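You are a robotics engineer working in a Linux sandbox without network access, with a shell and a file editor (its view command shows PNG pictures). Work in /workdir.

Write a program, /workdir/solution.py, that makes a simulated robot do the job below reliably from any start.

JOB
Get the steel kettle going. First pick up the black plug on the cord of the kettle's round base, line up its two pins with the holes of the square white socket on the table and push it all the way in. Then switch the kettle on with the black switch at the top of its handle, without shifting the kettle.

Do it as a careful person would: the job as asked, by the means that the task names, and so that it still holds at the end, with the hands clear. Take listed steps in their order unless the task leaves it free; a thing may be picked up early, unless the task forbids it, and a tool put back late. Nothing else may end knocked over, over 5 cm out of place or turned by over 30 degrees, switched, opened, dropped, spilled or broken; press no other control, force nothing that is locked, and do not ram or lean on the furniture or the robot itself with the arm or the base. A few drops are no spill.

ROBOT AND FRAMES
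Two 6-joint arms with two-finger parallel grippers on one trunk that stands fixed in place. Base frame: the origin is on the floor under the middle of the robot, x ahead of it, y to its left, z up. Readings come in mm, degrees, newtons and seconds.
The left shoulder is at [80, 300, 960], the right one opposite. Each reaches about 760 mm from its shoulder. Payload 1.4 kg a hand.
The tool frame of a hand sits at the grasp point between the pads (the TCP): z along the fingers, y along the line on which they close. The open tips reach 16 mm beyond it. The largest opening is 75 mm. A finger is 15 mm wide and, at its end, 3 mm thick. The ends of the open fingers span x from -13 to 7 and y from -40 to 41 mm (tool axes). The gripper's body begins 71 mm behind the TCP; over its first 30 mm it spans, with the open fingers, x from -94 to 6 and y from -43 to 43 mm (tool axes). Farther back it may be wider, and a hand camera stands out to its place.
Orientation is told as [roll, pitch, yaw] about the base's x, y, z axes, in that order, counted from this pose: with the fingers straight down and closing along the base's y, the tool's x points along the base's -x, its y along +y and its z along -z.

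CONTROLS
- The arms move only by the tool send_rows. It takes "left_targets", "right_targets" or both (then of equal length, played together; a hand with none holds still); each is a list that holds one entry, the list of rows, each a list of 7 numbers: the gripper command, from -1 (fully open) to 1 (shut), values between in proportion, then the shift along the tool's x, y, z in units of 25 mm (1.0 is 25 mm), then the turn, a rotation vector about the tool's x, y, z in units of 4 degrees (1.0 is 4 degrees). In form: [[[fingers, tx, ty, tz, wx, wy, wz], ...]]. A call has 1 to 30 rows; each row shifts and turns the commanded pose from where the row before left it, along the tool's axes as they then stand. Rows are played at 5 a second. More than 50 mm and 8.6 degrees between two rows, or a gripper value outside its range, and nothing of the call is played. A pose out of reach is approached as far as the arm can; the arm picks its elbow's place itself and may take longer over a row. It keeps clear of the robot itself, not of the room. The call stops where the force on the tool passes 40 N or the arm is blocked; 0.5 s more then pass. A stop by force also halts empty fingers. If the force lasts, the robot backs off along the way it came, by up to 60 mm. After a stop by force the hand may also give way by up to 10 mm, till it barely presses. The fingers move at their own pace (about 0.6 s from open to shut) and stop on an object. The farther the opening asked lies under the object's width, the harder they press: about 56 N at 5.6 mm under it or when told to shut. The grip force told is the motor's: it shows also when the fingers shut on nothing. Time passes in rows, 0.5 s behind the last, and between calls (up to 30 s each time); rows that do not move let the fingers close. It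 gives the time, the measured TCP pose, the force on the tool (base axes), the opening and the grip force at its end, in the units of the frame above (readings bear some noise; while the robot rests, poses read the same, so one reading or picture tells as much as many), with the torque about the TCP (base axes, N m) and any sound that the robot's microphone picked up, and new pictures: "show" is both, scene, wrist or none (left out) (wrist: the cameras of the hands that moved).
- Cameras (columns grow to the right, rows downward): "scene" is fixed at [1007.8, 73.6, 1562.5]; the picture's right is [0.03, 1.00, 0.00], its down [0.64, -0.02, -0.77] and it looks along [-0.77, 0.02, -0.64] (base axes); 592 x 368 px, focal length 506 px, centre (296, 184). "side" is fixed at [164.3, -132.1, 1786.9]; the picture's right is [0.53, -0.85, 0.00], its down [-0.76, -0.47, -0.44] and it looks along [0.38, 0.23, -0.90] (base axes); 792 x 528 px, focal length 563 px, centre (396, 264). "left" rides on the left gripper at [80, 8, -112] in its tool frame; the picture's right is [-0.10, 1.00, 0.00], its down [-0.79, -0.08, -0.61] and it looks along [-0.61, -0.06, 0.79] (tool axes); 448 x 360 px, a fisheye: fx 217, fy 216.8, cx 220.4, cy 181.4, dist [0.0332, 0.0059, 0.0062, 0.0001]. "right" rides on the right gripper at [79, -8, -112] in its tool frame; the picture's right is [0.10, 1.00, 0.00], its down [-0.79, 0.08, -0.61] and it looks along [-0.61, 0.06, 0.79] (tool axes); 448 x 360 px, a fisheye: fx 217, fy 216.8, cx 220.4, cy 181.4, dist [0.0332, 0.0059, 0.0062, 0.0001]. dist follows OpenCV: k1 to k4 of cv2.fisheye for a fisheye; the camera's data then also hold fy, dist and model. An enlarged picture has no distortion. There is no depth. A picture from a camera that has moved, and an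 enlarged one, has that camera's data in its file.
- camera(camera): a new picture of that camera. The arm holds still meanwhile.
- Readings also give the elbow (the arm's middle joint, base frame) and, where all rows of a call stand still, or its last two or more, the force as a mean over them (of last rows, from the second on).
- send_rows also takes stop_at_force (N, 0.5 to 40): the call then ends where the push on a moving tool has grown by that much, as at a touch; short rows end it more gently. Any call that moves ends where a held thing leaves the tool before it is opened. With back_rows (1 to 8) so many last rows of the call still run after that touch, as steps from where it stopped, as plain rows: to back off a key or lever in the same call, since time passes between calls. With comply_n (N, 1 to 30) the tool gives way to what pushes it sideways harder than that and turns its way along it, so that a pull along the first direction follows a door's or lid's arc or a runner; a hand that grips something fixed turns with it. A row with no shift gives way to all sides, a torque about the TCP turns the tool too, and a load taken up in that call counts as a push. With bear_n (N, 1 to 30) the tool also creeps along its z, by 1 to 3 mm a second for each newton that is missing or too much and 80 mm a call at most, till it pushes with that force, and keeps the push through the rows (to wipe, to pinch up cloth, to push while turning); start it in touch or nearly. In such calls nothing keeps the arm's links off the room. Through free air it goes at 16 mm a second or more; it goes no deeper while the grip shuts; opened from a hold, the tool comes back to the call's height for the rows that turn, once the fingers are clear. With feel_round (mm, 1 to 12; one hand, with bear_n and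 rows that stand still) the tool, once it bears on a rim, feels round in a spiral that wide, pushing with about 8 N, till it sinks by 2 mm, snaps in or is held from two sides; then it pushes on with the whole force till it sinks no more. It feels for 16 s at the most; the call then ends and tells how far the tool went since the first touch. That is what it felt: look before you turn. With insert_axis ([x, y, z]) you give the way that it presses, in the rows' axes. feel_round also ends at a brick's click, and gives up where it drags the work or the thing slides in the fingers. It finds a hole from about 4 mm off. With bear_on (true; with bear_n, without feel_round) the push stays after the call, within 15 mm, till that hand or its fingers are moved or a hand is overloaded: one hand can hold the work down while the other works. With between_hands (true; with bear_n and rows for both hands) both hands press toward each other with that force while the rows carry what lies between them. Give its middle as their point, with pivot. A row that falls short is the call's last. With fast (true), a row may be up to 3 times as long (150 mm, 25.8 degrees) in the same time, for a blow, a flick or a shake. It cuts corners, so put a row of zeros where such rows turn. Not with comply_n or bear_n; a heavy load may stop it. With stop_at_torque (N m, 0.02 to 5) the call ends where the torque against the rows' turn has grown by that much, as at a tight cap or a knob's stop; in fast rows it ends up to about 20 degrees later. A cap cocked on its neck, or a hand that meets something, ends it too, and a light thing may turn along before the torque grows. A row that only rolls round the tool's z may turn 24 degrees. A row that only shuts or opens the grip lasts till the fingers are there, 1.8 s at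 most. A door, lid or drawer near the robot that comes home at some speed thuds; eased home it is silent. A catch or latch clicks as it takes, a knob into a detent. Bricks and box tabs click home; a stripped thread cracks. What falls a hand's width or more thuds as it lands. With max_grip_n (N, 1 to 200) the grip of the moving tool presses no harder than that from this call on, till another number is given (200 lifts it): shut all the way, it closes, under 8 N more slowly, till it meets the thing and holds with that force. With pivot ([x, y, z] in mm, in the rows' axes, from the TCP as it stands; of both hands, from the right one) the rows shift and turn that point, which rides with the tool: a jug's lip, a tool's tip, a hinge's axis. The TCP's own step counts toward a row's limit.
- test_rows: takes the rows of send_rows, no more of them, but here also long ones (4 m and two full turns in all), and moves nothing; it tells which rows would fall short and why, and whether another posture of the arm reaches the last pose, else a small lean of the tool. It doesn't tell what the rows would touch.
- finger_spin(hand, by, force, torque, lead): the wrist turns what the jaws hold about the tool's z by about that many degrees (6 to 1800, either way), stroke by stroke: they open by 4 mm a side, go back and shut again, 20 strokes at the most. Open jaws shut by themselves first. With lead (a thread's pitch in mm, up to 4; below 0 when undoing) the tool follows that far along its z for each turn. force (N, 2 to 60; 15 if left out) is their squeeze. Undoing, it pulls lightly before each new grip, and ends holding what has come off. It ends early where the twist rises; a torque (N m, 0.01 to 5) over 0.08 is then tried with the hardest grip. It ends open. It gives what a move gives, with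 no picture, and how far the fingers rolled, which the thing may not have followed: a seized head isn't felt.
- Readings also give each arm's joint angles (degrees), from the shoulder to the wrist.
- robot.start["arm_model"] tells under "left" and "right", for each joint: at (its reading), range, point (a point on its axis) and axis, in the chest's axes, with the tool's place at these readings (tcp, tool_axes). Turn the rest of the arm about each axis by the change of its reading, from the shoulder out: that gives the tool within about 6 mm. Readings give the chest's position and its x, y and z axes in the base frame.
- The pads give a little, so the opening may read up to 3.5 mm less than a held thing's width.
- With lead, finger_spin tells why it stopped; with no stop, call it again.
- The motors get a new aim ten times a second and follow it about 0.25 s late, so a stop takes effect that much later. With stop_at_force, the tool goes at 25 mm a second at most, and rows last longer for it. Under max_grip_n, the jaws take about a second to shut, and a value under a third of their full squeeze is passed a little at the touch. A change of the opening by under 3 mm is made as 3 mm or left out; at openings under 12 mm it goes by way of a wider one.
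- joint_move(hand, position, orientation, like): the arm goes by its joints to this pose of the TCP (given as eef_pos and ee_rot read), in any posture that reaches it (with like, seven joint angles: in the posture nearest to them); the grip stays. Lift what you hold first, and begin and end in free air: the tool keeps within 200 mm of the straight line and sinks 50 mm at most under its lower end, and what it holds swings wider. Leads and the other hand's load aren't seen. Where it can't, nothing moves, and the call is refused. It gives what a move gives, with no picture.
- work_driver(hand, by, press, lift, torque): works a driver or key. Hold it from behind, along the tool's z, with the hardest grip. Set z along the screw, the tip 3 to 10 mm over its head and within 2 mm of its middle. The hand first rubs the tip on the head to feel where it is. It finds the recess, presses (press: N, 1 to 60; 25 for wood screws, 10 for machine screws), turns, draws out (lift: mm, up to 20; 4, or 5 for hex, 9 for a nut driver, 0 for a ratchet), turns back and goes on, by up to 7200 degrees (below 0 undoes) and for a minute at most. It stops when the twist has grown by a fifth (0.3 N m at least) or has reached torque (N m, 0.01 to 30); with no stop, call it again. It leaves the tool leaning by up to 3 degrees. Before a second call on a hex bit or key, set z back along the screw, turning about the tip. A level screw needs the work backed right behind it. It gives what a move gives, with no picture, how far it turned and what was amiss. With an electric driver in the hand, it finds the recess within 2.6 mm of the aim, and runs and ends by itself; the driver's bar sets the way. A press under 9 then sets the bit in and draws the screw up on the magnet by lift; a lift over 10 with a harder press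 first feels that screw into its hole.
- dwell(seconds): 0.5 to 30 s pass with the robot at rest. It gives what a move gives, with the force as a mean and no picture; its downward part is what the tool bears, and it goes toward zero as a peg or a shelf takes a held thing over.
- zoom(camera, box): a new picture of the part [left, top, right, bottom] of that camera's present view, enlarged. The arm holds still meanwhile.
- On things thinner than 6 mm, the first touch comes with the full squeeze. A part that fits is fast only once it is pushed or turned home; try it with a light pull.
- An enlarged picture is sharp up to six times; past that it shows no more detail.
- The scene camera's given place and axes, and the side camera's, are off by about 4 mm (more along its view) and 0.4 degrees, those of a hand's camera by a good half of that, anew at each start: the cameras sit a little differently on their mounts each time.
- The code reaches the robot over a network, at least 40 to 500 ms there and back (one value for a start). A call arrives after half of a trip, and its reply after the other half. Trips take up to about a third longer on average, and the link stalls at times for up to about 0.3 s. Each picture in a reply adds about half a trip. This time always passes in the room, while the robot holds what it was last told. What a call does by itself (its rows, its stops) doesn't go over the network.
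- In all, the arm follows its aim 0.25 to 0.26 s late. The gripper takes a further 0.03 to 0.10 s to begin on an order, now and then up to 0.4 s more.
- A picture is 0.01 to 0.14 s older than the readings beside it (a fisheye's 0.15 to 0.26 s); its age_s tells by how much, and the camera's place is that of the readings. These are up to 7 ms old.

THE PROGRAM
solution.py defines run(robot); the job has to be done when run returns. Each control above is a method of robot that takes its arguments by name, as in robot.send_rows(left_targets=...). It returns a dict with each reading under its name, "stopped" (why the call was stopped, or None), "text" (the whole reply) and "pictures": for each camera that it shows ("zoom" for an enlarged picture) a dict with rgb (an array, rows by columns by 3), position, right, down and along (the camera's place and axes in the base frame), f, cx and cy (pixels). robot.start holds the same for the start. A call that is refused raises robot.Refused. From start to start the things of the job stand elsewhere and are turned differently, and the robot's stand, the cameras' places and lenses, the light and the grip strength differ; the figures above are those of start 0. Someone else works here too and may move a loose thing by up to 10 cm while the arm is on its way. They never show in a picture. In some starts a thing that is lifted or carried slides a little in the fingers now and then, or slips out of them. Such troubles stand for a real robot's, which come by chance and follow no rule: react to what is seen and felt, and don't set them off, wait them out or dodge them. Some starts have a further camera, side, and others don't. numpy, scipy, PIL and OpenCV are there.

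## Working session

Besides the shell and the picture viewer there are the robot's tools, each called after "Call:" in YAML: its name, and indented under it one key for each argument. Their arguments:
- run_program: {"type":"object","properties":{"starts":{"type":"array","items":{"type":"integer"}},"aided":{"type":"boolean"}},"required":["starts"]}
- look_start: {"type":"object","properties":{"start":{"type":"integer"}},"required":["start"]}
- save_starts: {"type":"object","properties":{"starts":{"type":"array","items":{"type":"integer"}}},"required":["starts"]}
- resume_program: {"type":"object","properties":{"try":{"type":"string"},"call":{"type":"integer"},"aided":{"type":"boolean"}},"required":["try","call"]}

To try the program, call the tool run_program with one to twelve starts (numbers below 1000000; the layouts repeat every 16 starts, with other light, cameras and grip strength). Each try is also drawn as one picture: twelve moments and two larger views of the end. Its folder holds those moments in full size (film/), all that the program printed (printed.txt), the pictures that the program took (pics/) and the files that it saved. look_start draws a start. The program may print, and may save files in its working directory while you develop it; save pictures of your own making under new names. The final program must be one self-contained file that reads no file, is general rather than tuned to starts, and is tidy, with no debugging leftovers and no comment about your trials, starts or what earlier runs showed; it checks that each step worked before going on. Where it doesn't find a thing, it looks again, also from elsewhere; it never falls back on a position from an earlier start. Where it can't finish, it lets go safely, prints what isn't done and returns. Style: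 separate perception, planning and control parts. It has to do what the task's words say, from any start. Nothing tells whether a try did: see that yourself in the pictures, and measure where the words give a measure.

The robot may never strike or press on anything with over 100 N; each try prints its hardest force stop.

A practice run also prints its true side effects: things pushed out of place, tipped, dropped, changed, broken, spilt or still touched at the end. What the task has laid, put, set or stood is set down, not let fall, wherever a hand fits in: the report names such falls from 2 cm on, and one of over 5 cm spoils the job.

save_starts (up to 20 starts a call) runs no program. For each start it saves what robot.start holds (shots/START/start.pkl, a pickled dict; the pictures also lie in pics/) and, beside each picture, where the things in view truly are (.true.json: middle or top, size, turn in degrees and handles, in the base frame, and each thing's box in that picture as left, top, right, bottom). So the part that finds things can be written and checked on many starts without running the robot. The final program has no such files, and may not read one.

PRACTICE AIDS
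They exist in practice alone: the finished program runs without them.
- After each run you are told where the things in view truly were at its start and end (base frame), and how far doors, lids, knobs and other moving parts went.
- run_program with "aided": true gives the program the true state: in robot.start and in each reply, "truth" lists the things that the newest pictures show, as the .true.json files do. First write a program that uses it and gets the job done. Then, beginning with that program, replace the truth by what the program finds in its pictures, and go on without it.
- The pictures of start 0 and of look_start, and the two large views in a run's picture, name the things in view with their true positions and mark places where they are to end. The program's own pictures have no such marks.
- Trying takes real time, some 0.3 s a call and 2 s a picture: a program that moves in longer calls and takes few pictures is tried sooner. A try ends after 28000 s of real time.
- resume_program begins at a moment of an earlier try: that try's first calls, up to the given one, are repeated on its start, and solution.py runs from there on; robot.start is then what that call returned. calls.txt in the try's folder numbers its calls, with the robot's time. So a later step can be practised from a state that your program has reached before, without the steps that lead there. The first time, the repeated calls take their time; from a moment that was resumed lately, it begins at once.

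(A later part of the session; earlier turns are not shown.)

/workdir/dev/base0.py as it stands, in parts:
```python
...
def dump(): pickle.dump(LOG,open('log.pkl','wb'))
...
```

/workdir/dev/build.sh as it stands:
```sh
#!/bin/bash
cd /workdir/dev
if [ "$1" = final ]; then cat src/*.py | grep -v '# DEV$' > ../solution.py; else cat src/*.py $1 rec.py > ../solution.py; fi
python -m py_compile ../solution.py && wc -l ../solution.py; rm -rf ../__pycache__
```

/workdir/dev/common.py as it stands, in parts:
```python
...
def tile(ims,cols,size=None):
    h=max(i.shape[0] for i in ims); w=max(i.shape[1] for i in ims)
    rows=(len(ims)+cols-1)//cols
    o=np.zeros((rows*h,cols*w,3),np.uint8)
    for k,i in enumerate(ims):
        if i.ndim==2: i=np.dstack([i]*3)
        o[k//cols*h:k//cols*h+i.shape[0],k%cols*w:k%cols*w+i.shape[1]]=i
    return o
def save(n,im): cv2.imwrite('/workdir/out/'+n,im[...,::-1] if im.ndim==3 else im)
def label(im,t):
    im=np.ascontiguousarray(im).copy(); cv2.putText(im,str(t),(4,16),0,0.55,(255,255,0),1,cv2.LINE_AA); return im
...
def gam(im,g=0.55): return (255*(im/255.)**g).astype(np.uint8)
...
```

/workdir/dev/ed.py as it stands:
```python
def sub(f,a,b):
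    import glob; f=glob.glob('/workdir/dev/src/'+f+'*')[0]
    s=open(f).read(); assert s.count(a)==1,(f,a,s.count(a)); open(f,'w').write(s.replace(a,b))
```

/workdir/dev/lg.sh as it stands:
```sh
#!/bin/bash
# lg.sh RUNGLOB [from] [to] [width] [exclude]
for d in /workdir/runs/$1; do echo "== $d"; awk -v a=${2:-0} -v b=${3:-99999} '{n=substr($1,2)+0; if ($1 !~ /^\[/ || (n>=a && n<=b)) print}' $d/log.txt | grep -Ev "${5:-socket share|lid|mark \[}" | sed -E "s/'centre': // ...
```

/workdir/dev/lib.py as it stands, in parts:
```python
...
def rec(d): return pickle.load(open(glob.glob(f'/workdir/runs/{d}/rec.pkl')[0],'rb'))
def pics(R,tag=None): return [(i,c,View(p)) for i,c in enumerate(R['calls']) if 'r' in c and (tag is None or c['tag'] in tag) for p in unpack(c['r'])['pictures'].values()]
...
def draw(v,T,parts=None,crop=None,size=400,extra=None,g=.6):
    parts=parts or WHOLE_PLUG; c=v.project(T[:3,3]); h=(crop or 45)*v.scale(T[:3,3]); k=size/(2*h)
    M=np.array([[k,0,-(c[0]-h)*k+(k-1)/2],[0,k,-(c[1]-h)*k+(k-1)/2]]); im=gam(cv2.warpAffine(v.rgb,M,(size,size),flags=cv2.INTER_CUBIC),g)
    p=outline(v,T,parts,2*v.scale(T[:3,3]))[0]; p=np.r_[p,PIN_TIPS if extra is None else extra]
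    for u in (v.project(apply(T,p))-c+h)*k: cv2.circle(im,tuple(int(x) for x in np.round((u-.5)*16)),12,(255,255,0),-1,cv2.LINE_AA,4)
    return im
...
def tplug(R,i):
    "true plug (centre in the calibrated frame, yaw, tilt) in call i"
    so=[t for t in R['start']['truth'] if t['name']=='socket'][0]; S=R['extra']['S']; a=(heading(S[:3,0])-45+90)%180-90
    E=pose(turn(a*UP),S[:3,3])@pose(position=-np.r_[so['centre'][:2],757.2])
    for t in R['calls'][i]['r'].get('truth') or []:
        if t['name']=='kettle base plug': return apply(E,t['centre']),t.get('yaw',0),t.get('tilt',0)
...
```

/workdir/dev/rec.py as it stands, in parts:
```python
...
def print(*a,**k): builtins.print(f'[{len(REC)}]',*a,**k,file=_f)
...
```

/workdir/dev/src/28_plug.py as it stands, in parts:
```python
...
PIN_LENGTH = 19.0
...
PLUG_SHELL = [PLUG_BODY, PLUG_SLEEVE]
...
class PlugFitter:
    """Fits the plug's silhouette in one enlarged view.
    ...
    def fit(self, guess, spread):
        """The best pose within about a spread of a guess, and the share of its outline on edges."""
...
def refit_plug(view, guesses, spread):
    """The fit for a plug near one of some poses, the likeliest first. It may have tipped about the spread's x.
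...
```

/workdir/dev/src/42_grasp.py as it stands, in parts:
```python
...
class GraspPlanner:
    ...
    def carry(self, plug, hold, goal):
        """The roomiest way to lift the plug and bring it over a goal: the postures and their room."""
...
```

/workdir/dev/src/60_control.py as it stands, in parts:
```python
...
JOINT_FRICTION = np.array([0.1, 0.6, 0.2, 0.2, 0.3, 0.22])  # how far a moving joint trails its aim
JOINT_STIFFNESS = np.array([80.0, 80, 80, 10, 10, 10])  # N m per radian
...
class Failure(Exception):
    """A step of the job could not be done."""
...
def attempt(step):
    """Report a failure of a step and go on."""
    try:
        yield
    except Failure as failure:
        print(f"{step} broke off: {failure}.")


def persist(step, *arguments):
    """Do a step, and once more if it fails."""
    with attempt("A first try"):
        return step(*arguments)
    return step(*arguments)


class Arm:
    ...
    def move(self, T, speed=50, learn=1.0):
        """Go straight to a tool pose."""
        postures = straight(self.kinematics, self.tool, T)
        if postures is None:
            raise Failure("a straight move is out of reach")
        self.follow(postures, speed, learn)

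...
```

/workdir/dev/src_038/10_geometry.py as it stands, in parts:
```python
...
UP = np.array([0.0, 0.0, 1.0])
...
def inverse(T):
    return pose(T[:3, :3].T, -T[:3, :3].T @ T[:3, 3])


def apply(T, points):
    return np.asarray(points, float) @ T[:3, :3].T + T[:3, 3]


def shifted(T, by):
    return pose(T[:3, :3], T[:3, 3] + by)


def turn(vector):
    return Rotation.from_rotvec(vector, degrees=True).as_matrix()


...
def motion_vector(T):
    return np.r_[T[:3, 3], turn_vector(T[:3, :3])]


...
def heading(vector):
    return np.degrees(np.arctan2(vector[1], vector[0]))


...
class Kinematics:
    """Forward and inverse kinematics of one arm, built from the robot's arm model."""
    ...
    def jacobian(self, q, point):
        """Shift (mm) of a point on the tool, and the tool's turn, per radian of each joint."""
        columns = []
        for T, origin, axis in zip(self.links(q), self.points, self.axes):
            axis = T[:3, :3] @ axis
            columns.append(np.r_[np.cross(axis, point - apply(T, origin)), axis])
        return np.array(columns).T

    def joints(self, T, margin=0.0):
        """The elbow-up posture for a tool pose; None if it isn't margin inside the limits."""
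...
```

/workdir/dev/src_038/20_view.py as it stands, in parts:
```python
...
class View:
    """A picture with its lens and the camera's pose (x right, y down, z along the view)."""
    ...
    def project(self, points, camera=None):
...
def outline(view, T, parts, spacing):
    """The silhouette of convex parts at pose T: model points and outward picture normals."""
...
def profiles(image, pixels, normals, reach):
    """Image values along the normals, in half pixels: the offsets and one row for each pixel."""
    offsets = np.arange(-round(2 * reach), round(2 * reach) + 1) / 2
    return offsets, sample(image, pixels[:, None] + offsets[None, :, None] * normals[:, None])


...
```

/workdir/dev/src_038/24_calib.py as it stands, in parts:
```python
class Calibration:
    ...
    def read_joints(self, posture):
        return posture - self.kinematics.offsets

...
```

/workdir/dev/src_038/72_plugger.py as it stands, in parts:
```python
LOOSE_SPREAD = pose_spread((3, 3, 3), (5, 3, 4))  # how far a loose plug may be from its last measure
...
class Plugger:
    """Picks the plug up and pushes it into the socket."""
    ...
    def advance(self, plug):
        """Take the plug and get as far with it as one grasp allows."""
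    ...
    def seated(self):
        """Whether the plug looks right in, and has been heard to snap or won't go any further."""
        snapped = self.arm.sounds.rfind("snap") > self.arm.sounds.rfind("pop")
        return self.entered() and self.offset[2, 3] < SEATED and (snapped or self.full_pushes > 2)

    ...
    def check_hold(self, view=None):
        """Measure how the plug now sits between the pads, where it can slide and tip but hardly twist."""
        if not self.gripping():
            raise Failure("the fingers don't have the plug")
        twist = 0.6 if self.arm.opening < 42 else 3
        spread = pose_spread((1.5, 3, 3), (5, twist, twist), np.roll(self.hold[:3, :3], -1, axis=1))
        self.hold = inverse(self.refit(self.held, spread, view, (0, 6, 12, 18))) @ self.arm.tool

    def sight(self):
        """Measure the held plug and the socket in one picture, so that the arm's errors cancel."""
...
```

```bash
cd /workdir/dev; python sm.py '041_*' | sed -E 's/\| closing[^|]*//g; s/\| cal [0-9] //g' | cut -c1-620
```

```text
041_start3009 | cand T v0.87 v0.88 | [38]G 0 lean 6 tilt 3 cord -166 | held 35.4 | [51]FORCED DROP 0.96 [402. -1. 815.] 138 | [53]Lining up broke off: forced drop. | [53]X the pins are not in the holes. | inspect 0.2 [0.2 -0. -1.2] | inspect 0.15 [0.1 0.2 11.3] | inspect 0.34 [-0.9 -0.6 3. ] | cand T v0.94 v0.9 | [72]G -90 lean 15 tilt 44 cord -132 | held 39.4 | carried 134 | pecks 1 | push 24 snap sight [1.7 0.2 -19.4] [-0.1 -1. 0.2] | inspect 0.95 [0.4 0.2 0.4] | land [0.3 -0.3 -2. ] | press 7 | [148]DONE | cpu 31.941838093999998
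041_start3010 | cand T v0.91 v0.89 | [38]G 0 lean 24 tilt 1 cord -129 | held 35.4 | [51]FORCED DROP 0.87 [446. 70. 809.] 155 | [53]Lining up broke off: forced drop. | [53]X the pins are not in the holes. | inspect 0.24 [-0.3 0. 0.8] | inspect 0.11 [-0.2 -0. -5.5] | inspect 0.32 [-0.1 0.1 1.4] | cand T v0.88 v0.9 | [72]G 0 lean 24 tilt 12 cord -158 | held 35.1 | carried 135 | pecks 2 | push 20 snap sight [0.3 1.1 -19.2] [-0.3 0. -0.2] | inspect 0.9 [-0.3 0.1 0.1] | land [-0.3 -0.3 1.7] | press 11 | [154]DONE | cpu 26.263783383
041_start3012 | cal 10 | cand T v0.82 v0.9 | [44]G -48 lean 30 tilt 1 cord -66 | held 53.0 | [56]FORCED DROP 0.33 [408. 131. 811.] -88 | [58]Lining up broke off: forced drop. | [58]X the pins are not in the holes. | cand T v0.85 v0.91 | [71]G -48 lean 30 tilt 1 cord -75 | held 53.0 | carried 135 | pecks 3 | push 20 snap sight [0.1 0.4 -19.4] [-0.6 0.6 -0.2] | inspect 0.85 [-0.1 -0.1 0.4] | land [0.7 -0.3 -2.9] | press 2 | [144]DONE | cpu 26.225015856
041_start3015 | cand T v0.87 v0.89 | [38]G 0 lean 24 tilt 1 cord 139 | held 35.6 | [51]FORCED DROP 0.75 [443. 50. 811.] 136 | [53]Lining up broke off: forced drop. | [53]X the pins are not in the holes. | cand T v0.94 v0.89 | [66]G 0 lean 24 tilt 2 cord 147 | held 35.3 | carried 135 | pecks 4 | push 20 snap sight [-0.1 0.7 -19.6] [0.3 0.7 0.2] | inspect 0.93 [0.1 -0.5 0.7] | land [0.3 -0.3 -2.4] | press 2 | [139]DONE | cpu 20.018446751
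041_start3016 | cand T v0.87 v0.89 | [38]G 0 lean 24 tilt 6 cord 93 | held 35.5 | [50]FORCED DROP 0.66 [393. 87. 810.] 116 | [52]Lining up broke off: forced drop. | [52]X the pins are not in the holes. | cand T v0.64 v0.64 v0.88 v0.88 | [69]G 0 lean 24 tilt 7 cord 153 | held 35.2 | carried 135 | pecks 5 | push 20 snap sight [0.2 0.5 -19.4] [-0.2 -0. -0.3] | inspect 0.96 [0.2 0.1 0.1] | land [0.9 0.7 -2.5] | press 2 | [143]DONE | cpu 32.814482391000006
041_start3017 | cal 10 | cand T v0.9 v0.9 | [44]G 0 lean 36 tilt 1 cord -123 | held 35.3 | [57]FORCED DROP 0.7 [439. 88. 810.] 177 | [59]Lining up broke off: forced drop. | [59]X the pins are not in the holes. | cand T v0.87 v0.85 | [72]G -48 lean 36 tilt 49 cord 176 | held 52.5 | carried 135 | pecks 3 | push 20 snap sight [0.3 0.3 -19.2] [-0.1 -0.3 -0.4] | inspect 0.91 [0. -0.2 0.6] | land [0.7 0.6 0.4] | press 7 | [154]DONE | cpu 31.110782711
041_start3018 | cand T v0.89 v0.86 | [38]G 0 lean 24 tilt 1 cord -175 | held 35.4 | [50]FORCED DROP 0.81 [400. 72. 815.] 150 | [52]Lining up broke off: forced drop. | [52]X the pins are not in the holes. | cand T v0.85 v0.89 | [65]G 0 lean 24 tilt 1 cord -167 | held 35.4 | [76]Lining up broke off: stopped in row 6 (left hand): the held thing left the tool; the commanded pose is now the | [76]X the pins are not in the holes. | cand T v0.86 v0.9 | [94]G 0 lean 24 tilt 1 cord -177 | held 35.4 | carried 135 | pecks 3 | push 20 snap sight [0.1 1.3 -20.1] [0.6 0.2 -0.1] | inspect 0.91 [0. 0. -0.3] | land [0.5 0.5 -2. ]
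041_start3019 | cand T v0.91 v0.93 | [40]G 0 lean 36 tilt 2 cord -107 | held 35.3 | [51]FORCED DROP 0.51 [408. 135. 815.] -151 | [53]Lining up broke off: forced drop. | [53]X the pins are not in the holes. | cand T v0.89 v0.94 | [66]G 0 lean 33 tilt 2 cord -117 | held 35.3 | carried 135 | pecks 2 | push 20 snap sight [0.2 0.1 -19.1] [0.7 -0.4 0. ] | inspect 0.95 [0. -0.2 -0.2] | land [1.2 0.1 -0.8] | press 2 | [133]DONE | cpu 17.656358224
```

```bash
cd /workdir/dev && cat > x5.py <<'E'

_line_up=Plugger.line_up
def _giving_up(self):
    if getattr(self,'gave_up',False): return _line_up(self)
    self.gave_up=True
    self.carry(self.seat); self.check_hold()
    self.arm.move(shifted(self.seat, (PIN_LENGTH + 8) * UP) @ self.hold, 30); self.sight()
    raise Failure('forced put back')
Plugger.line_up=_giving_up
def _few(self):
    plug = persist(self.locate)
    for _ in range(4):
        with attempt("Plugging in"):
            self.advance(plug)
        persist(self.let_go)
        plug = persist(self.locate)
        if self.seated():
            return
    raise Failure("the plug did not go in")
Plugger.plug_in=_few
E
./build.sh x5.py
```

```text
1860 ../solution.py
```

Call:
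run_program:
  starts: [3033,3035,3028,3024]
  aided: true

```text
start 3033: the program ran to its end; ended at 500 s after 219 calls; force stops 0; side effects: kettle base plug was not pressed home; picture: runs/042_start3033/film.png
truly, at the start (base frame, mm): kettle base plug middle [362.0, 243.0, 741.0], turned -33.0 degrees; socket middle [467.0, -42.0, 746.0], turned -135.0 degrees; kettle switch middle [508.0, 270.0, 922.0], turned to -0.0 degrees (shut 0.0, open 12.0); kettle lid middle [440.0, 338.0, 923.0], turned to -0.0 degrees (shut 0.0, open 85.0); steel kettle middle [454.0, 324.0, 831.0], turned -45.0 degrees; teaspoon middle [253.0, 284.0, 727.0], turned -129.0 degrees; kettle base cord middle [355.0, 180.0, 749.0]; kettle base middle [438.0, 339.0, 733.0], turned -135.0 degrees; sponge middle [202.0, 159.0, 736.0]; small purple bottle cap middle [499.0, 506.0, 786.0], turned -135.0 degrees; small purple bottle middle [499.0, 506.0, 755.0], turned -135.0 degrees; small blue stapler arm middle [633.0, 273.0, 741.0], turned to -0.0 degrees (shut 0.0, open 13.0); small blue stapler middle [633.0, 272.0, 730.0], turned -100.0 degrees; sugar box lid middle [598.0, 81.0, 786.0], turned -127.0 degrees; sugar box middle [598.0, 81.0, 754.0], turned -127.0 degrees; black mesh pen cup middle [711.0, 194.0, 769.0], turned -135.0 degrees
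truly, at the end (base frame, mm): kettle base plug middle [396.0, -34.0, 740.0], turned -65.0 degrees; socket middle [467.0, -42.0, 746.0], turned -135.0 degrees; kettle switch middle [508.0, 270.0, 922.0], turned to -0.0 degrees (shut 0.0, open 12.0); kettle lid middle [441.0, 338.0, 923.0], turned to -0.0 degrees (shut 0.0, open 85.0); sponge middle [202.0, 159.0, 736.0]; kettle base cord middle [393.0, 111.0, 727.0]; teaspoon middle [253.0, 284.0, 727.0], turned -129.0 degrees; steel kettle middle [454.0, 323.0, 831.0], turned -44.0 degrees; kettle base middle [439.0, 339.0, 733.0], turned -134.0 degrees; sugar box lid middle [598.0, 81.0, 786.0], turned -127.0 degrees; sugar box middle [598.0, 81.0, 754.0], turned -127.0 degrees
truly, parts that move: kettle switch turns from 0 (shut) to 12 (open) degrees: -0 at the start, -0 to -0 on the way, -0 at the end; kettle lid turns from 0 (shut) to 85 (open) degrees: -0 at the start, -0 to -0 on the way, -0 at the end; small blue stapler arm turns from 0 (shut) to 13 (open) degrees: -0 at the start, -0 to -0 on the way, -0 at the end

start 3035: the program ran to its end; ended at 468 s after 193 calls; force stops 0; side effects: none; picture: runs/042_start3035/film.png
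truly, at the start (base frame, mm): kettle base plug middle [368.0, 229.0, 741.0], turned -17.0 degrees; socket middle [467.0, -42.0, 746.0], turned -135.0 degrees; kettle switch middle [508.0, 270.0, 922.0], turned to -0.0 degrees (shut 0.0, open 12.0); kettle lid middle [440.0, 338.0, 923.0], turned to -0.0 degrees (shut 0.0, open 85.0); steel kettle middle [454.0, 324.0, 831.0], turned -45.0 degrees; teaspoon middle [253.0, 284.0, 727.0], turned -129.0 degrees; kettle base cord middle [379.0, 168.0, 744.0]; kettle base middle [438.0, 339.0, 733.0], turned -135.0 degrees; sponge middle [202.0, 159.0, 736.0]; small purple bottle cap middle [499.0, 506.0, 786.0], turned -135.0 degrees; small purple bottle middle [499.0, 506.0, 755.0], turned -135.0 degrees; small blue stapler arm middle [633.0, 273.0, 741.0], turned to -0.0 degrees (shut 0.0, open 13.0); small blue stapler middle [633.0, 272.0, 730.0], turned -100.0 degrees; sugar box lid middle [598.0, 81.0, 786.0], turned -127.0 degrees; sugar box middle [598.0, 81.0, 754.0], turned -127.0 degrees; black mesh pen cup middle [711.0, 194.0, 769.0], turned -135.0 degrees
truly, at the end (base frame, mm): kettle base plug middle [358.0, 206.0, 738.0], turned 35.0 degrees; socket middle [467.0, -42.0, 746.0], turned -135.0 degrees; kettle switch middle [508.0, 270.0, 922.0], turned to -0.0 degrees (shut 0.0, open 12.0); kettle lid middle [441.0, 339.0, 923.0], turned to -0.0 degrees (shut 0.0, open 85.0); kettle base cord middle [347.0, 170.0, 741.0]; sponge middle [202.0, 159.0, 736.0]; teaspoon middle [253.0, 284.0, 727.0], turned -129.0 degrees; steel kettle middle [454.0, 324.0, 831.0], turned -45.0 degrees; sugar box lid middle [598.0, 81.0, 786.0], turned -127.0 degrees; kettle base middle [438.0, 339.0, 733.0], turned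 -135.0 degrees; sugar box middle [598.0, 81.0, 754.0], turned -127.0 degrees
truly, parts that move: kettle switch turns from 0 (shut) to 12 (open) degrees: -0 at the start, -0 to -0 on the way, -0 at the end; kettle lid turns from 0 (shut) to 85 (open) degrees: -0 at the start, -0 to -0 on the way, -0 at the end; small blue stapler arm turns from 0 (shut) to 13 (open) degrees: -0 at the start, -0 to -0 on the way, -0 at the end

start 3028: the program ran to its end; ended at 252 s after 151 calls; force stops 0; side effects: none; picture: runs/042_start3028/film.png
truly, at the start (base frame, mm): kettle base plug middle [357.0, 206.0, 741.0], turned 25.0 degrees; socket middle [467.0, -42.0, 746.0], turned -135.0 degrees; kettle switch middle [508.0, 270.0, 922.0], turned to -0.0 degrees (shut 0.0, open 12.0); kettle lid middle [440.0, 338.0, 923.0], turned to -0.0 degrees (shut 0.0, open 85.0); steel kettle middle [454.0, 324.0, 831.0], turned -45.0 degrees; teaspoon middle [253.0, 284.0, 727.0], turned -129.0 degrees; kettle base middle [438.0, 339.0, 733.0], turned -135.0 degrees; kettle base cord middle [396.0, 160.0, 733.0]; sponge middle [202.0, 159.0, 736.0]; small purple bottle cap middle [499.0, 506.0, 786.0], turned -135.0 degrees; small purple bottle middle [499.0, 506.0, 755.0], turned -135.0 degrees; small blue stapler arm middle [633.0, 273.0, 741.0], turned to -0.0 degrees (shut 0.0, open 13.0); small blue stapler middle [633.0, 272.0, 730.0], turned -100.0 degrees; sugar box lid middle [598.0, 81.0, 786.0], turned -127.0 degrees; sugar box middle [598.0, 81.0, 754.0], turned -127.0 degrees; black mesh pen cup middle [711.0, 194.0, 769.0], turned -135.0 degrees
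truly, at the end (base frame, mm): kettle base plug middle [467.0, -43.0, 760.0], turned -135.0 degrees; socket middle [467.0, -42.0, 746.0], turned -135.0 degrees; kettle switch middle [507.0, 271.0, 917.0], turned to 12.0 degrees (shut 0.0, open 12.0); kettle lid middle [440.0, 338.0, 923.0], turned to -0.0 degrees (shut 0.0, open 85.0); sponge middle [202.0, 159.0, 736.0]; kettle base cord middle [413.0, 105.0, 741.0]; teaspoon middle [253.0, 284.0, 727.0], turned -129.0 degrees; steel kettle middle [454.0, 324.0, 831.0], turned -45.0 degrees; kettle base middle [438.0, 339.0, 733.0], turned -135.0 degrees; sugar box lid middle [598.0, 81.0, 786.0], turned -127.0 degrees; sugar box middle [598.0, 81.0, 754.0], turned -127.0 degrees
truly, parts that move: kettle switch turns from 0 (shut) to 12 (open) degrees: -0 at the start, -0 to 12 on the way, 12 at the end; kettle lid turns from 0 (shut) to 85 (open) degrees: -0 at the start, -0 to -0 on the way, -0 at the end; small blue stapler arm turns from 0 (shut) to 13 (open) degrees: -0 at the start, -0 to -0 on the way, -0 at the end

start 3024: the program ran to its end; ended at 454 s after 190 calls; force stops 0; side effects: none; picture: runs/042_start3024/film.png
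truly, at the start (base frame, mm): kettle base plug middle [430.0, 157.0, 741.0], turned 32.0 degrees; socket middle [502.0, -78.0, 746.0], turned -135.0 degrees; kettle switch middle [543.0, 235.0, 922.0], turned to -0.0 degrees (shut 0.0, open 12.0); kettle lid middle [476.0, 303.0, 923.0], turned to -0.0 degrees (shut 0.0, open 85.0); teaspoon middle [288.0, 249.0, 727.0], turned -129.0 degrees; steel kettle middle [489.0, 289.0, 831.0], turned -45.0 degrees; kettle base middle [474.0, 304.0, 733.0], turned -135.0 degrees; sponge middle [237.0, 124.0, 736.0]; kettle base cord middle [465.0, 129.0, 740.0]; small purple bottle cap middle [534.0, 470.0, 786.0], turned -135.0 degrees; small purple bottle middle [534.0, 470.0, 755.0], turned -135.0 degrees; small blue stapler arm middle [668.0, 237.0, 741.0], turned to -0.0 degrees (shut 0.0, open 13.0); small blue stapler middle [668.0, 237.0, 730.0], turned -100.0 degrees; sugar box lid middle [633.0, 46.0, 786.0], turned -127.0 degrees; sugar box middle [633.0, 46.0, 754.0], turned -127.0 degrees
truly, at the end (base frame, mm): kettle base plug middle [407.0, 129.0, 741.0], turned -4.0 degrees; socket middle [502.0, -78.0, 746.0], turned -135.0 degrees; kettle switch middle [543.0, 234.0, 922.0], turned to -0.0 degrees (shut 0.0, open 12.0); kettle lid middle [476.0, 303.0, 923.0], turned to -0.0 degrees (shut 0.0, open 85.0); sponge middle [237.0, 124.0, 736.0]; kettle base cord middle [412.0, 109.0, 738.0]; teaspoon middle [288.0, 249.0, 727.0], turned -129.0 degrees; steel kettle middle [489.0, 288.0, 831.0], turned -45.0 degrees; kettle base middle [474.0, 304.0, 733.0], turned -135.0 degrees; sugar box lid middle [633.0, 46.0, 786.0], turned -127.0 degrees; sugar box middle [633.0, 46.0, 754.0], turned -127.0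 degrees
truly, parts that move: kettle switch turns from 0 (shut) to 12 (open) degrees: -0 at the start, -0 to -0 on the way, -0 at the end; kettle lid turns from 0 (shut) to 85 (open) degrees: -0 at the start, -0 to -0 on the way, -0 at the end; small blue stapler arm turns from 0 (shut) to 13 (open) degrees: -0 at the start, -0 to -0 on the way, -0 at the end
```

```bash
cd /workdir/dev && python sm.py '042_*' | sed -E 's/\| closing[^|]*None[^|]*//g; s/closing [^r]*//g; s/array//g; s/\| cal [0-9] //g' | cut -c1-1250; cat > t.py <<'E'
from lib import *
import sys
ims=[]
for d in sys.argv[1:]:
    R=rec(d); L=[label(gam(cv2.resize(v.rgb,(320,320)),.6),f"{d[-4:]} {i}") for i,c,v in pics(R,('tile',))][:5]
    ims+=L+[L[0]*0]*(5-len(L))
save('a.png',tile(ims,5))
E
python t.py 042_start3033 042_start3035 042_start3024
```

```text
042_start3024 | cand T v0.79 v0.92 v0.9 | [40]G -48 lean 33 tilt 1 cord -58 | held 52.9 | carried 135 | [58]X forced put back. | carried -58 | cand T v0.85 v0.87 | [82]G -90 lean -33 tilt 90 cord -105 | rest (([409., 97., 753.]), 165, 0) from [411. 147. 742.] | held 39.1 | carried 165 | cand T v0.6 v0.61 v0.78 v0.88 v0.85 | [121]G -90 lean -36 tilt 88 cord -109 | rest (([407., 104., 753.]), 161, 0) from [375. 143. 740.] | held 39.3 | carried 161 | cand T v0.89 v0.88 | [155]G -90 lean 0 tilt 54 cord -114 | rest (([389., 141., 753.]), -114, 0) from [389. 141. 746.] | held 39.1 | carried -114 | cand T v0.9 v0.92 | [188]Not done: the plug is not in the socket and the kettle is not switched on (the plug did not go in). | cpu 141.846841519
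042_start3028 | cal 10 | cand T v0.92 v0.96 | [44]G -48 lean 30 tilt 1 cord -66 | held 53.0 | [55]X there is no room to carry the plug. | carried -66 | cand T v0.9 v0.95 | [77]G -48 lean 30 tilt 2 cord -64 | held 53.0 | carried 135 | pecks 1 | push 20 snap sight [-0.2 -0.8 -18.7] [-1.1 -0.8 -1.2] | inspect 0.89 [0.1 -0.3 1. ] | land [0.8 -0.5 -0. ] | press 7 | [149]DONE | cpu 25.345494303
042_start3033 | cand T v0.89 v0.92 | [42]G 0 lean 36 tilt 1 cord -123 | held 35.2 | carried 135 | [56]X forced put back. | carried -109 | cand T v0.81 v0.75 v0.89 | [81]G -45 lean 0 tilt 86 cord -140 | rest (([379., 191., 741.]), -154, 86) from [366. 218. 740.] | held 42.0 | carried -154 | cand T v0.61 v0.52 v0.71 v0.65 v0.54 v0.82 v0.82 | [124]G -90 lean -40 tilt 89 cord -130 | rest (([382., 164., 754.]), 170, 0) from [358. 208. 740.] | held 39.0 | carried 170 | cand T v0.9 v0.91 | [156]G 0 lean 27 tilt 6 cord -171 | held 35.2 | carried 135 | pecks 5 | [185]X a push is out of reach. | inspect 0.21 [0.2 0.2 -1.2] | inspect 0.1 [0.6 -0. 12.6] | inspect 0.33 [-0.1 0.6 3.7] | cand T v0.47 v0.57 v0.8 v0.81 v0.78 v0.9 | [217]Not done: the plug is not in the socket and the kettle is not switched on (the plug did not go in). | cpu 155.659723779
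042_start3035 | cand T v0.89 v0.94 | [38]G 0 lean 36 tilt 2 cord -107 | [53]X the fingers missed the plug. | cand T v0.91 v0.96 | [71]G 0 lean 36 tilt 2 cord -106 | held 35.9 | carried 135 | [90]X forced put back. | carried -107 | cand T v0.72 v0.7 v0.68 v0.68 v0.85 v0.85 v0.88 | [123]G -90 lean -45 tilt 90 cord -116 | rest (([366., 179., 756.]), 154, 0) from [347. 225. 742.] | held 39.3 | carried 154 | cand T v0.74 v0.78 v0.81 v0.8 v0.84 | [168]G -45 lean 0 tilt 93 cord -144 | rest (([367., 194., 743.]), -158, 93) from [355. 221. 750.] | [171]X the plug isn't where it should be. | cand T v0.76 v0.79 v0.78 v0.83 v0.84 | [191]Not done: the plug is not in the socket and the kettle is not switched on (the plug did not go in). | cpu 155.185876657
```

View /workdir/out/a.png

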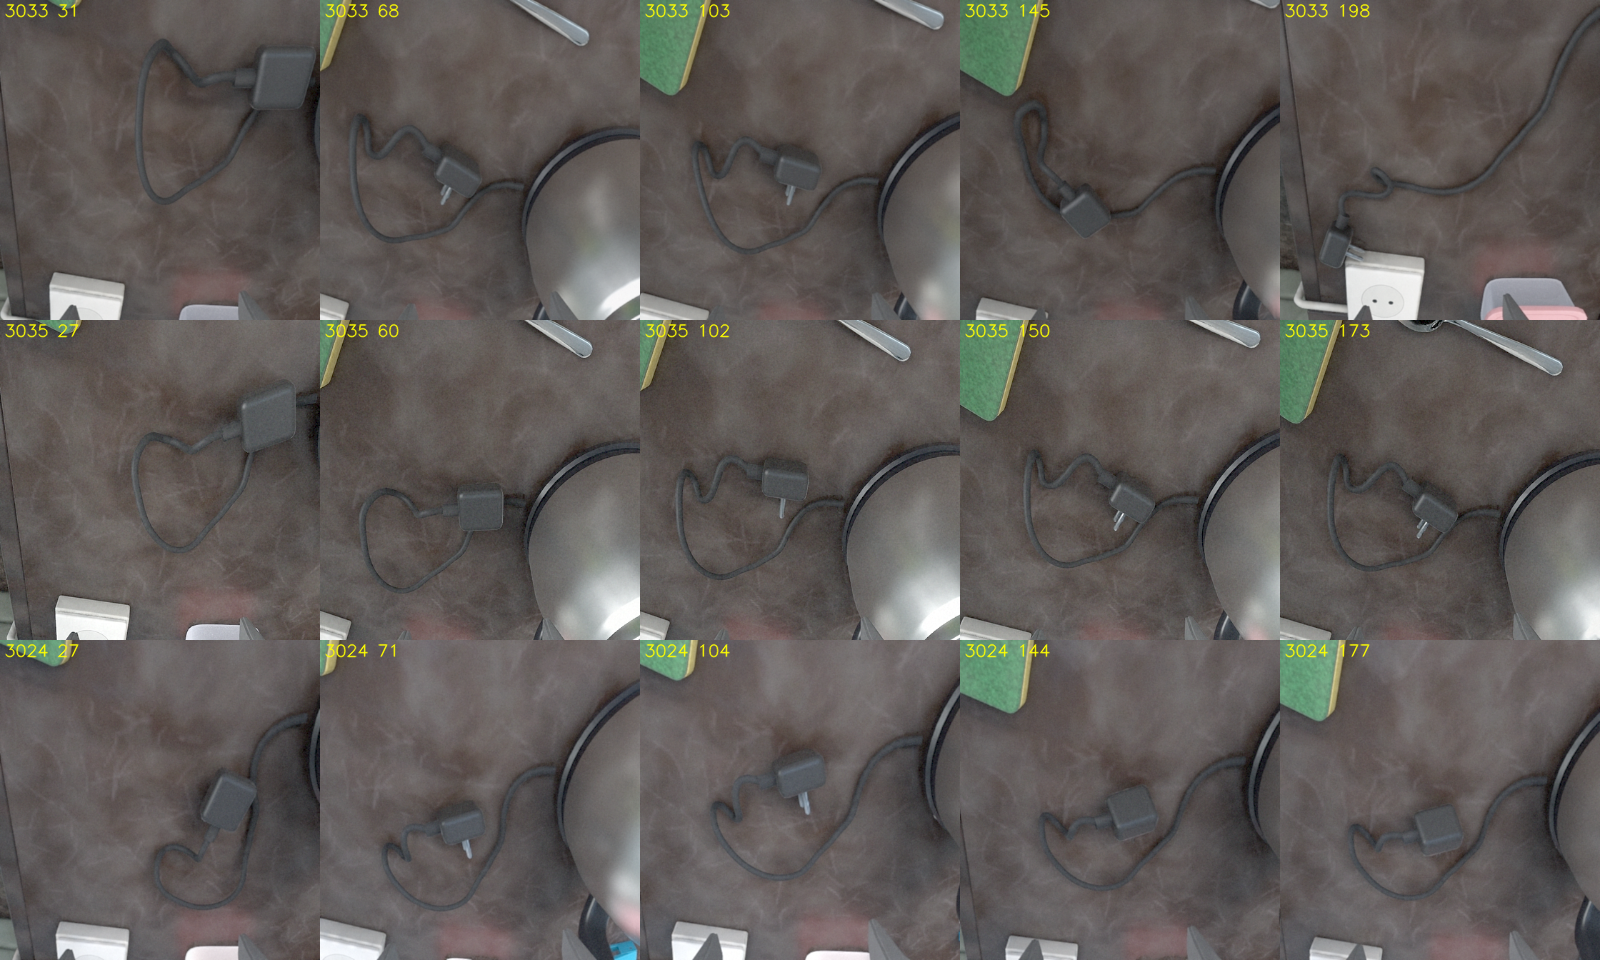

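```bash
cd /workdir/dev && ./lg.sh '042_start3033' 164 192 190; ./lg.sh '042_start3035' 40 54 150; cat > t2.py <<'E'
from lib import *
R=rec('042_start3033')
for i in range(176,192):
    c=R['calls'][i]; r=c['r']
    if c['name']=='send_rows': print(i,c['who'][-4:-2],r.get('left_eef_pos'),r['left_joint angles'],r.get('left_opening'))
print(R['extra']['offsets'],Kinematics(R['start'],'left').straight_elbow)
E
python t2.py
```

```text
== /workdir/runs/042_start3033
[165] refit 0.91 [375.1 149.26 751.21] [-7.7 -0.3 -80.9 ] [0. -0.4 0.2 -1.4 -0.5 0.2] {[355, 145, 741], yaw: -81, tilt: 6}
[165] held 35.2 [0.1 1.1 1.5 -0.6 0.1 -0.3]
[167] carried 135 lean 28 pad [-0.1 -1.1 0.4] 35.2
[168] refit 0.96 [484.38 -24.7 803.06] [9.6 0.8 -133.51] [0. 0.5 -4.3 12.3 0.2 0.2] {[467, -26, 790], yaw: -133, tilt: 9}
[170] refit 0.96 [485.11 -36.7 803.21] [1.3 0.3 -135.23] [0.1 -1.6 -1.2 1.7 -0. -0.2] {[465, -44, 787], yaw: -136, tilt: 1}
[170] sight [2.3 -0.5 8.6] [0.6 0.6 -1.4] F [-7. 7. -1.]
[172] peck
[173] refit 0.97 [485.08 -35.7 794.69] [0.9 -0.1 -134.27] [0. -0.1 -0.6 0.5 0. 0.1] {[464, -45, 779], yaw: -136, tilt: 0}
[173] sight [3.4 -0.2 -0.2] [0.1 -0. -0.8] F [-6. 5. 1.]
[175] peck
[176] refit 0.96 [488.34 -36.9 795.07] [1.8 -0.1 -134.04] [0. 0.2 0.1 0.5 0.1 -0. ] {[467, -48, 779], yaw: -136, tilt: 1}
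[176] sight [3.5 4.2 -0.4] [1. 0. -0.7] F [-4. 5. -0.]
[178] peck
[179] refit 0.97 [485.4 -33.88 795.72] [2.4 -0.2 -134.39] [0.1 -3.4 -2.5 0.2 -0.1 -0.1] {[463, -44, 780], yaw: -136, tilt: 2}
[179] sight [3.3 -0.9 0.9] [1.6 -0.1 -0.9] F [-2. 2. -1.]
[181] peck
[182] refit 0.96 [489.84 -33.5 795.49] [2.6 -0.2 -134.32] [-0.4 0.3 0.2 0. -0. 0.1] {[468, -45, 779], yaw: -136, tilt: 2}
[182] sight [1.3 3.4 -0.2] [1.8 -0.1 -1.1] F [3. -3. -1.]
[184] peck
[185] refit 0.98 [488.78 -32.1 790.5 ] [2.6 -0.4 -134.71] [0.1 -0.1 0.3 -0.3 0.1 -0. ] {[466, -42, 775], yaw: -136, tilt: 3}
[185] sight [-0.2 -0.4 -4. ] [1.9 -0.2 -1.2] F [-2. 2. -2.]
[185] Plugging in broke off: a push is out of reach.
== /workdir/runs/042_start3035
[42] refit 0.78 [371.63 230.1 754.31] [-16.2 1.0 -16.01] [-0.2 -1.5 -0.6 -14.8 1.4 1.6] {[368, 229, 741], yaw: -17, tilt: 1}
[44] refit 0.94 [372.95 232.6 754.27] [-0.2 0.2 -16.89] [0.6 2.6 0.7 16. -0.7 -1. ] {[368, 229, 741], yaw: -17, tilt: 1}
[46] refit 0.79 [372.16 234.8 756.92] [-6.1 5.2 -18.7 ] [-1.4 1.8 2.7 -5.8 5.1 -1.5] {[368, 229, 741], yaw: -17, tilt: 1}
[48] refit 0.75 [369.19 234.1 757.78] [-3.0 7.3 -19.01] [-2.7 -1.6 0.4 3.1 2.1 -0.1] {[368, 229, 741], yaw: -17, tilt: 1}
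[50] refit 0.8 [371.15 234.3 758.6 ] [-9.58 9.3 -15.26] [1.7 0.7 1.1 -7. 1.6 3.9] {[368, 229, 741], yaw: -17, tilt: 1}
[53] refit 0.84 [369.76 228.7 757.28] [3.3 8.0 -12.51] [0.3 -5.4 -2.2 12.5 -1.4 2.6] {[367, 230, 741], yaw: -16, tilt: 2}
[53] Plugging in broke off: the fingers missed the plug.
176 ['move', 'follow'] [469.9, -29.3, 810.2] [37.9, 73.6, 0.0, 25.7, 70.1, 86.3, -3.4] 35.0
177 ['move', 'follow'] [470.1, -29.9, 809.6] [37.9, 72.0, 0.0, 29.1, 67.8, 86.2, -3.5] 35.0
179 ['move', 'follow'] [470.9, -28.3, 812.5] [37.7, 73.0, 0.0, 26.3, 69.9, 86.3, -3.6] 35.0
180 ['move', 'follow'] [474.1, -29.7, 809.1] [37.6, 74.1, 0.0, 25.0, 69.6, 86.1, -3.8] 35.0
182 ['move', 'follow'] [471.1, -27.3, 812.0] [37.6, 72.0, 0.0, 28.4, 68.6, 86.0, -4.0] 35.0
183 ['move', 'follow'] [473.0, -28.1, 803.8] [37.5, 71.3, 0.0, 31.8, 65.4, 85.8, -4.2] 35.0
185 ['relax', 'press'] [475.1, -32.6, 810.3] [37.7, 71.6, 0.0, 29.7, 66.2, 85.6, -4.3] 35.0
186 ['relax', 'press'] [477.2, -33.7, 815.1] [37.6, 72.2, 0.0, 27.4, 67.4, 85.6, -4.3] 35.0
187 ['relax', 'press'] [477.8, -33.5, 817.9] [37.6, 72.6, 0.0, 26.1, 68.3, 85.6, -4.2] 35.0
188 ['release', 'set_opening'] [481.2, -41.7, 818.6] [37.8, 72.5, 0.0, 26.1, 66.5, 84.8, -4.2] 40.0
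189 ['release', 'set_opening'] [481.2, -44.6, 816.2] [38.0, 72.1, 0.0, 27.6, 64.9, 84.8, -4.1] 61.0
190 ['back_off', 'follow'] [477.0, -47.5, 863.3] [38.2, 68.0, 0.0, 25.3, 69.3, 83.6, -4.0] 61.0
191 ['go', 'follow'] [449.0, -21.5, 866.0] [38.9, 40.3, 0.0, 77.5, 35.4, 88.5, 2.4] 61.0
[-0.02 -0.17 -0.53 -3.    1.69 -2.18] 13.77610057682621
```

```bash
cd /workdir/dev && cat > t2.py <<'E'
from lib import *
R=rec('042_start3035'); F={i:(tag,T,s,C) for i,tag,T,s,C in R['extra']['fits']}
ims=[];row2=[]
P0=R['extra']['plans'][0][0]
for i,c,v in pics(R,('take',)):
    if i in F and i<54:
        tag,T,s,C=F[i]; v.pose=C; ims.append(label(draw(v,C@T,size=265,crop=40,g=.5),f'{i} {s:.2f}'))
        T2,s2=refit_plug(v,[P0],LOOSE_SPREAD); T3,s3=PlugFitter(v,P0[:3,3],PLUG_SHELL).fit(P0,LOOSE_SPREAD)
        print(i,round(s,2),motion_vector(inverse(P0)@C@T).round(1),'| from first',round(s2,2),motion_vector(inverse(P0)@T2).round(1),'| plain',round(s3,2),motion_vector(inverse(P0)@T3).round(1))
        row2.append(label(draw(v,T2,size=265,crop=40,g=.5),f'{s2:.2f}'))
save('a.png',tile(ims+row2,6))
E
python t2.py
```

```text
41 0.78 [ -0.2  -1.5  -0.6 -14.8   1.4   1.6] | from first 0.78 [ -0.2  -1.5  -0.6 -14.8   1.4   1.6] | plain 0.69 [-2.4  0.3 -4.3 -2.6  1.6 -0.3]
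43 0.94 [ 0.4  1.2 -0.6  1.1  0.9  0.5] | from first 0.9 [ 0.3  0.9 -0.3  0.7  0.7  0.6] | plain 0.94 [ 0.4  1.1 -0.6  1.1  0.7  0.4]
45 0.79 [-1.   3.   2.1 -4.7  6.  -0.9] | from first 0.83 [ 0.   3.7 -0.1 -7.6  0.4 -1.6] | plain 0.76 [-4.4 -1.   1.4  0.6  2.3  4.4]
47 0.75 [-3.7  1.5  3.  -1.6  8.  -1.3] | from first 0.78 [-2.2  2.7  3.6 -8.1  5.5 -0.7] | plain 0.75 [ 3.8  0.2  2.1 -1.4  5.1 -2.9]
49 0.8 [-1.8  2.2  3.8 -8.3  9.7  3.1] | from first 0.88 [ 0.3 -1.6  0.4  7.1  1.3  0.1] | plain 0.7 [-3.9 -0.9  1.6  3.4  3.7 -0. ]
52 0.84 [-1.5 -3.5  2.3  4.4  8.8  4.7] | from first 0.79 [ 1.8  2.1  0.9  1.5  3.7 -1.3] | plain 0.79 [ 1.9  2.   0.9  1.5  3.8 -1.4]
```

View /workdir/out/a.png

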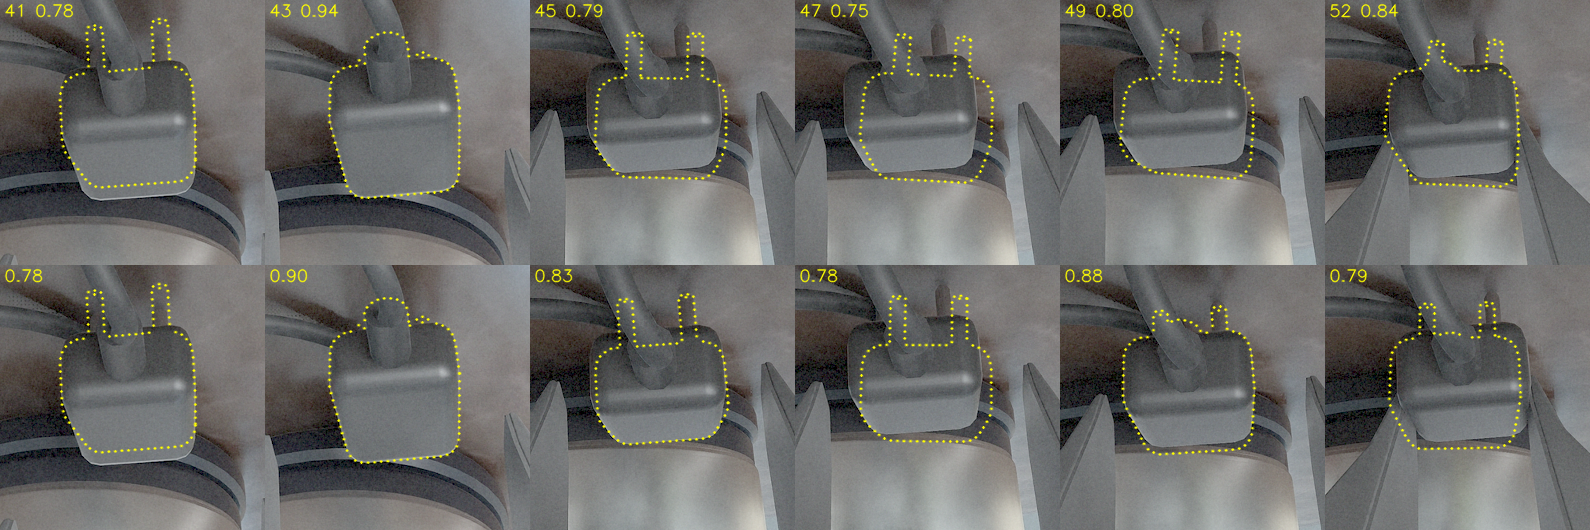

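```bash
cd /workdir/dev && python - <<'E'
from ed import sub
sub('60','''        aims = []
        for posture in (self.kinematics.joints(T, -np.inf) for T in tools):
            if posture is not None:
                torques = self.kinematics.jacobian(posture, point)[:3].T @ force / 1000
                slack = self.calibration.read_joints(posture) + self.sag + self.way * JOINT_FRICTION
                aims.append(slack + np.degrees(torques / JOINT_STIFFNESS))
        if not aims:
            raise Failure("a push is out of reach")
''','''        postures, aims = (self.kinematics.joints(T, -np.inf) for T in tools), []
        for posture in [q for q in postures if q is not None] or [self.posture]:
            torques = self.kinematics.jacobian(posture, point)[:3].T @ force / 1000
            slack = self.calibration.read_joints(posture) + self.sag + self.way * JOINT_FRICTION
            aims.append(slack + np.degrees(torques / JOINT_STIFFNESS))
''')
sub('60','by aiming past each of some tool poses in turn."""','by aiming past each of those tool poses in turn that are within reach."""')
E
grep -n "def tones" -A14 src/20_view.py
cat > mk2.py <<'E'
from lib import *
out=[]
for f in sorted(glob.glob('/workdir/runs/0[24][0-7]_*/rec.pkl')+glob.glob('/workdir/runs/037_*/rec.pkl')):
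    d=f.split('/')[-2]; R=rec(d)
    if 'truth' not in R['start'] or 'plans' not in R['extra'] or '858041' in d: continue
    F={e[0]:e[1:] for e in R['extra'].get('fits',[]) if len(e)==5}; n=collections.Counter(); S=R['extra']['S']; a=(heading(S[:3,0])-45+90)%180-90; moved=False
    for i,c,v in pics(R,('take','carry','peck','push')):
        if i not in F: continue
        tag,T,s,C=F[i]; moved|=tag!='take'; t=tplug(R,i)
        if t is None or (tag=='take' and moved) or n[tag]>={'take':6,'carry':2,'peck':2,'push':1}[tag]: continue
        n[tag]+=1; v.pose=C
        p=[p for p in c['r']['pictures'].values()][0]
        out.append(dict(d=d[9:],i=i,tag=tag,p=p,C=C,fit=C@T,s=s,guess=R['extra']['plans'][0][0] if tag=='take' and n[tag]<4 else C@T,yaw=t[1]+a,tilt=t[2]))
pickle.dump(out,open('/tmp/refits.pkl','wb')); print(len(out),len({e['d'] for e in out}))
by=collections.defaultdict(list)
for e in out:
    v=View(dict(e['p'],rgb=cv2.imdecode(e['p']['rgb'],1))); v.pose=e['C']; T=e['fit']; f=PlugFitter(v,T[:3,3],PLUG_SHELL); scale=f.scale
    points, normals = outline(v, T, f.parts, 1.6 * scale); pixels = v.project(apply(T, points)); along = normals[:, ::-1] * (scale, -scale)
    values = np.mean([profiles(f.tones, pixels + t * along, normals, 7 * scale)[1] for t in np.linspace(-1.5, 1.5, 5)], axis=0)
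    slope = 2 * scale * np.gradient(values, axis=1); slope -= ndimage.median_filter(slope, (1, int(5 * scale) | 1, 1), mode="mirror")
    steps = np.linalg.norm(slope, axis=-1) / values[..., :1].mean(1); m=steps.shape[1]//2; w=int(.6*scale)
    by[e['d']].append((np.median(steps),np.median(steps[:,m-w:m+w+1].max(1)),e['s']))
print(sorted([(round(1000*np.median(np.array(x)[:,0])),round(1000*np.median(np.array(x)[:,1])),d) for d,x in by.items()]))
E
time python mk2.py
```

```text
61:    def tones(self, blur):
62-        """Brightness and two tints; the tints part a black thing from dark wood."""
63-        red, green, blue = cv2.split(cv2.GaussianBlur(self.rgb.astype(np.float32), (0, 0), blur))
64-        return np.dstack([(red + green + blue) / 3 + 15, 1.5 * (red - green), 1.5 * (green - blue)])
65-
66-
67-class Edges:
68-    """The edges of a view, with faint ones counting nearly as much as strong ones."""
69-
70-    def __init__(self, view, blur, smear, faint):
71-        tones = view.tones(blur)
72-        down, right = np.gradient(tones, axis=(0, 1))
73-        steps = ((right + 1j * down) ** 2).sum(2) * 2 * np.pi * (blur / tones[..., 0]) ** 2
74-        strongest = ndimage.maximum_filter(np.abs(steps), int(2 * blur) | 1)
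75-        self.view = view
595 60
[(9, 667, '246'), (12, 505, '253'), (12, 735, '406'), (14, 553, '236'), (14, 1059, '2012'), (15, 490, '226'), (15, 535, '3012'), (16, 413, '248'), (16, 468, '234'), (16, 550, '2007'), (16, 635, '350'), (17, 338, '245'), (17, 388, '254'), (17, 400, '250'), (17, 457, '334'), (17, 518, '3010'), (18, 541, '2004'), (18, 562, '366'), (19, 395, '237'), (19, 419, '251'), (19, 430, '241'), (19, 607, '232'), (19, 609, '224'), (19, 614, '249'), (20, 447, '421'), (20, 632, '2009'), (21, 465, '261'), (22, 505, '225'), (22, 538, '3017'), (22, 666, '247'), (23, 415, '3018'), (24, 464, '243'), (24, 752, '255'), (25, 501, '252'), (25, 581, '230'), (27, 362, '227'), (27, 606, '3033'), (28, 408, '405'), (28, 561, '3015'), (29, 408, '242'), (29, 485, '238'), (29, 783, '3019'), (30, 452, '3016'), (30, 570, '382'), (30, 684, '239'), (31, 542, '229'), (31, 585, '302'), (32, 379, '3009'), (32, 465, '286'), (32, 468, '270'), (32, 488, '318'), (35, 654, '3024'), (36, 518, '240'), (38, 673, '244'), (39, 524, '231'), (40, 453, '3028'), (40, 615, '228'), (44, 566, '233'), (46, 239, '400'), (51, 179, '3035')]
real	0m16.033s
user	0m15.169s
sys	0m0.952s
```

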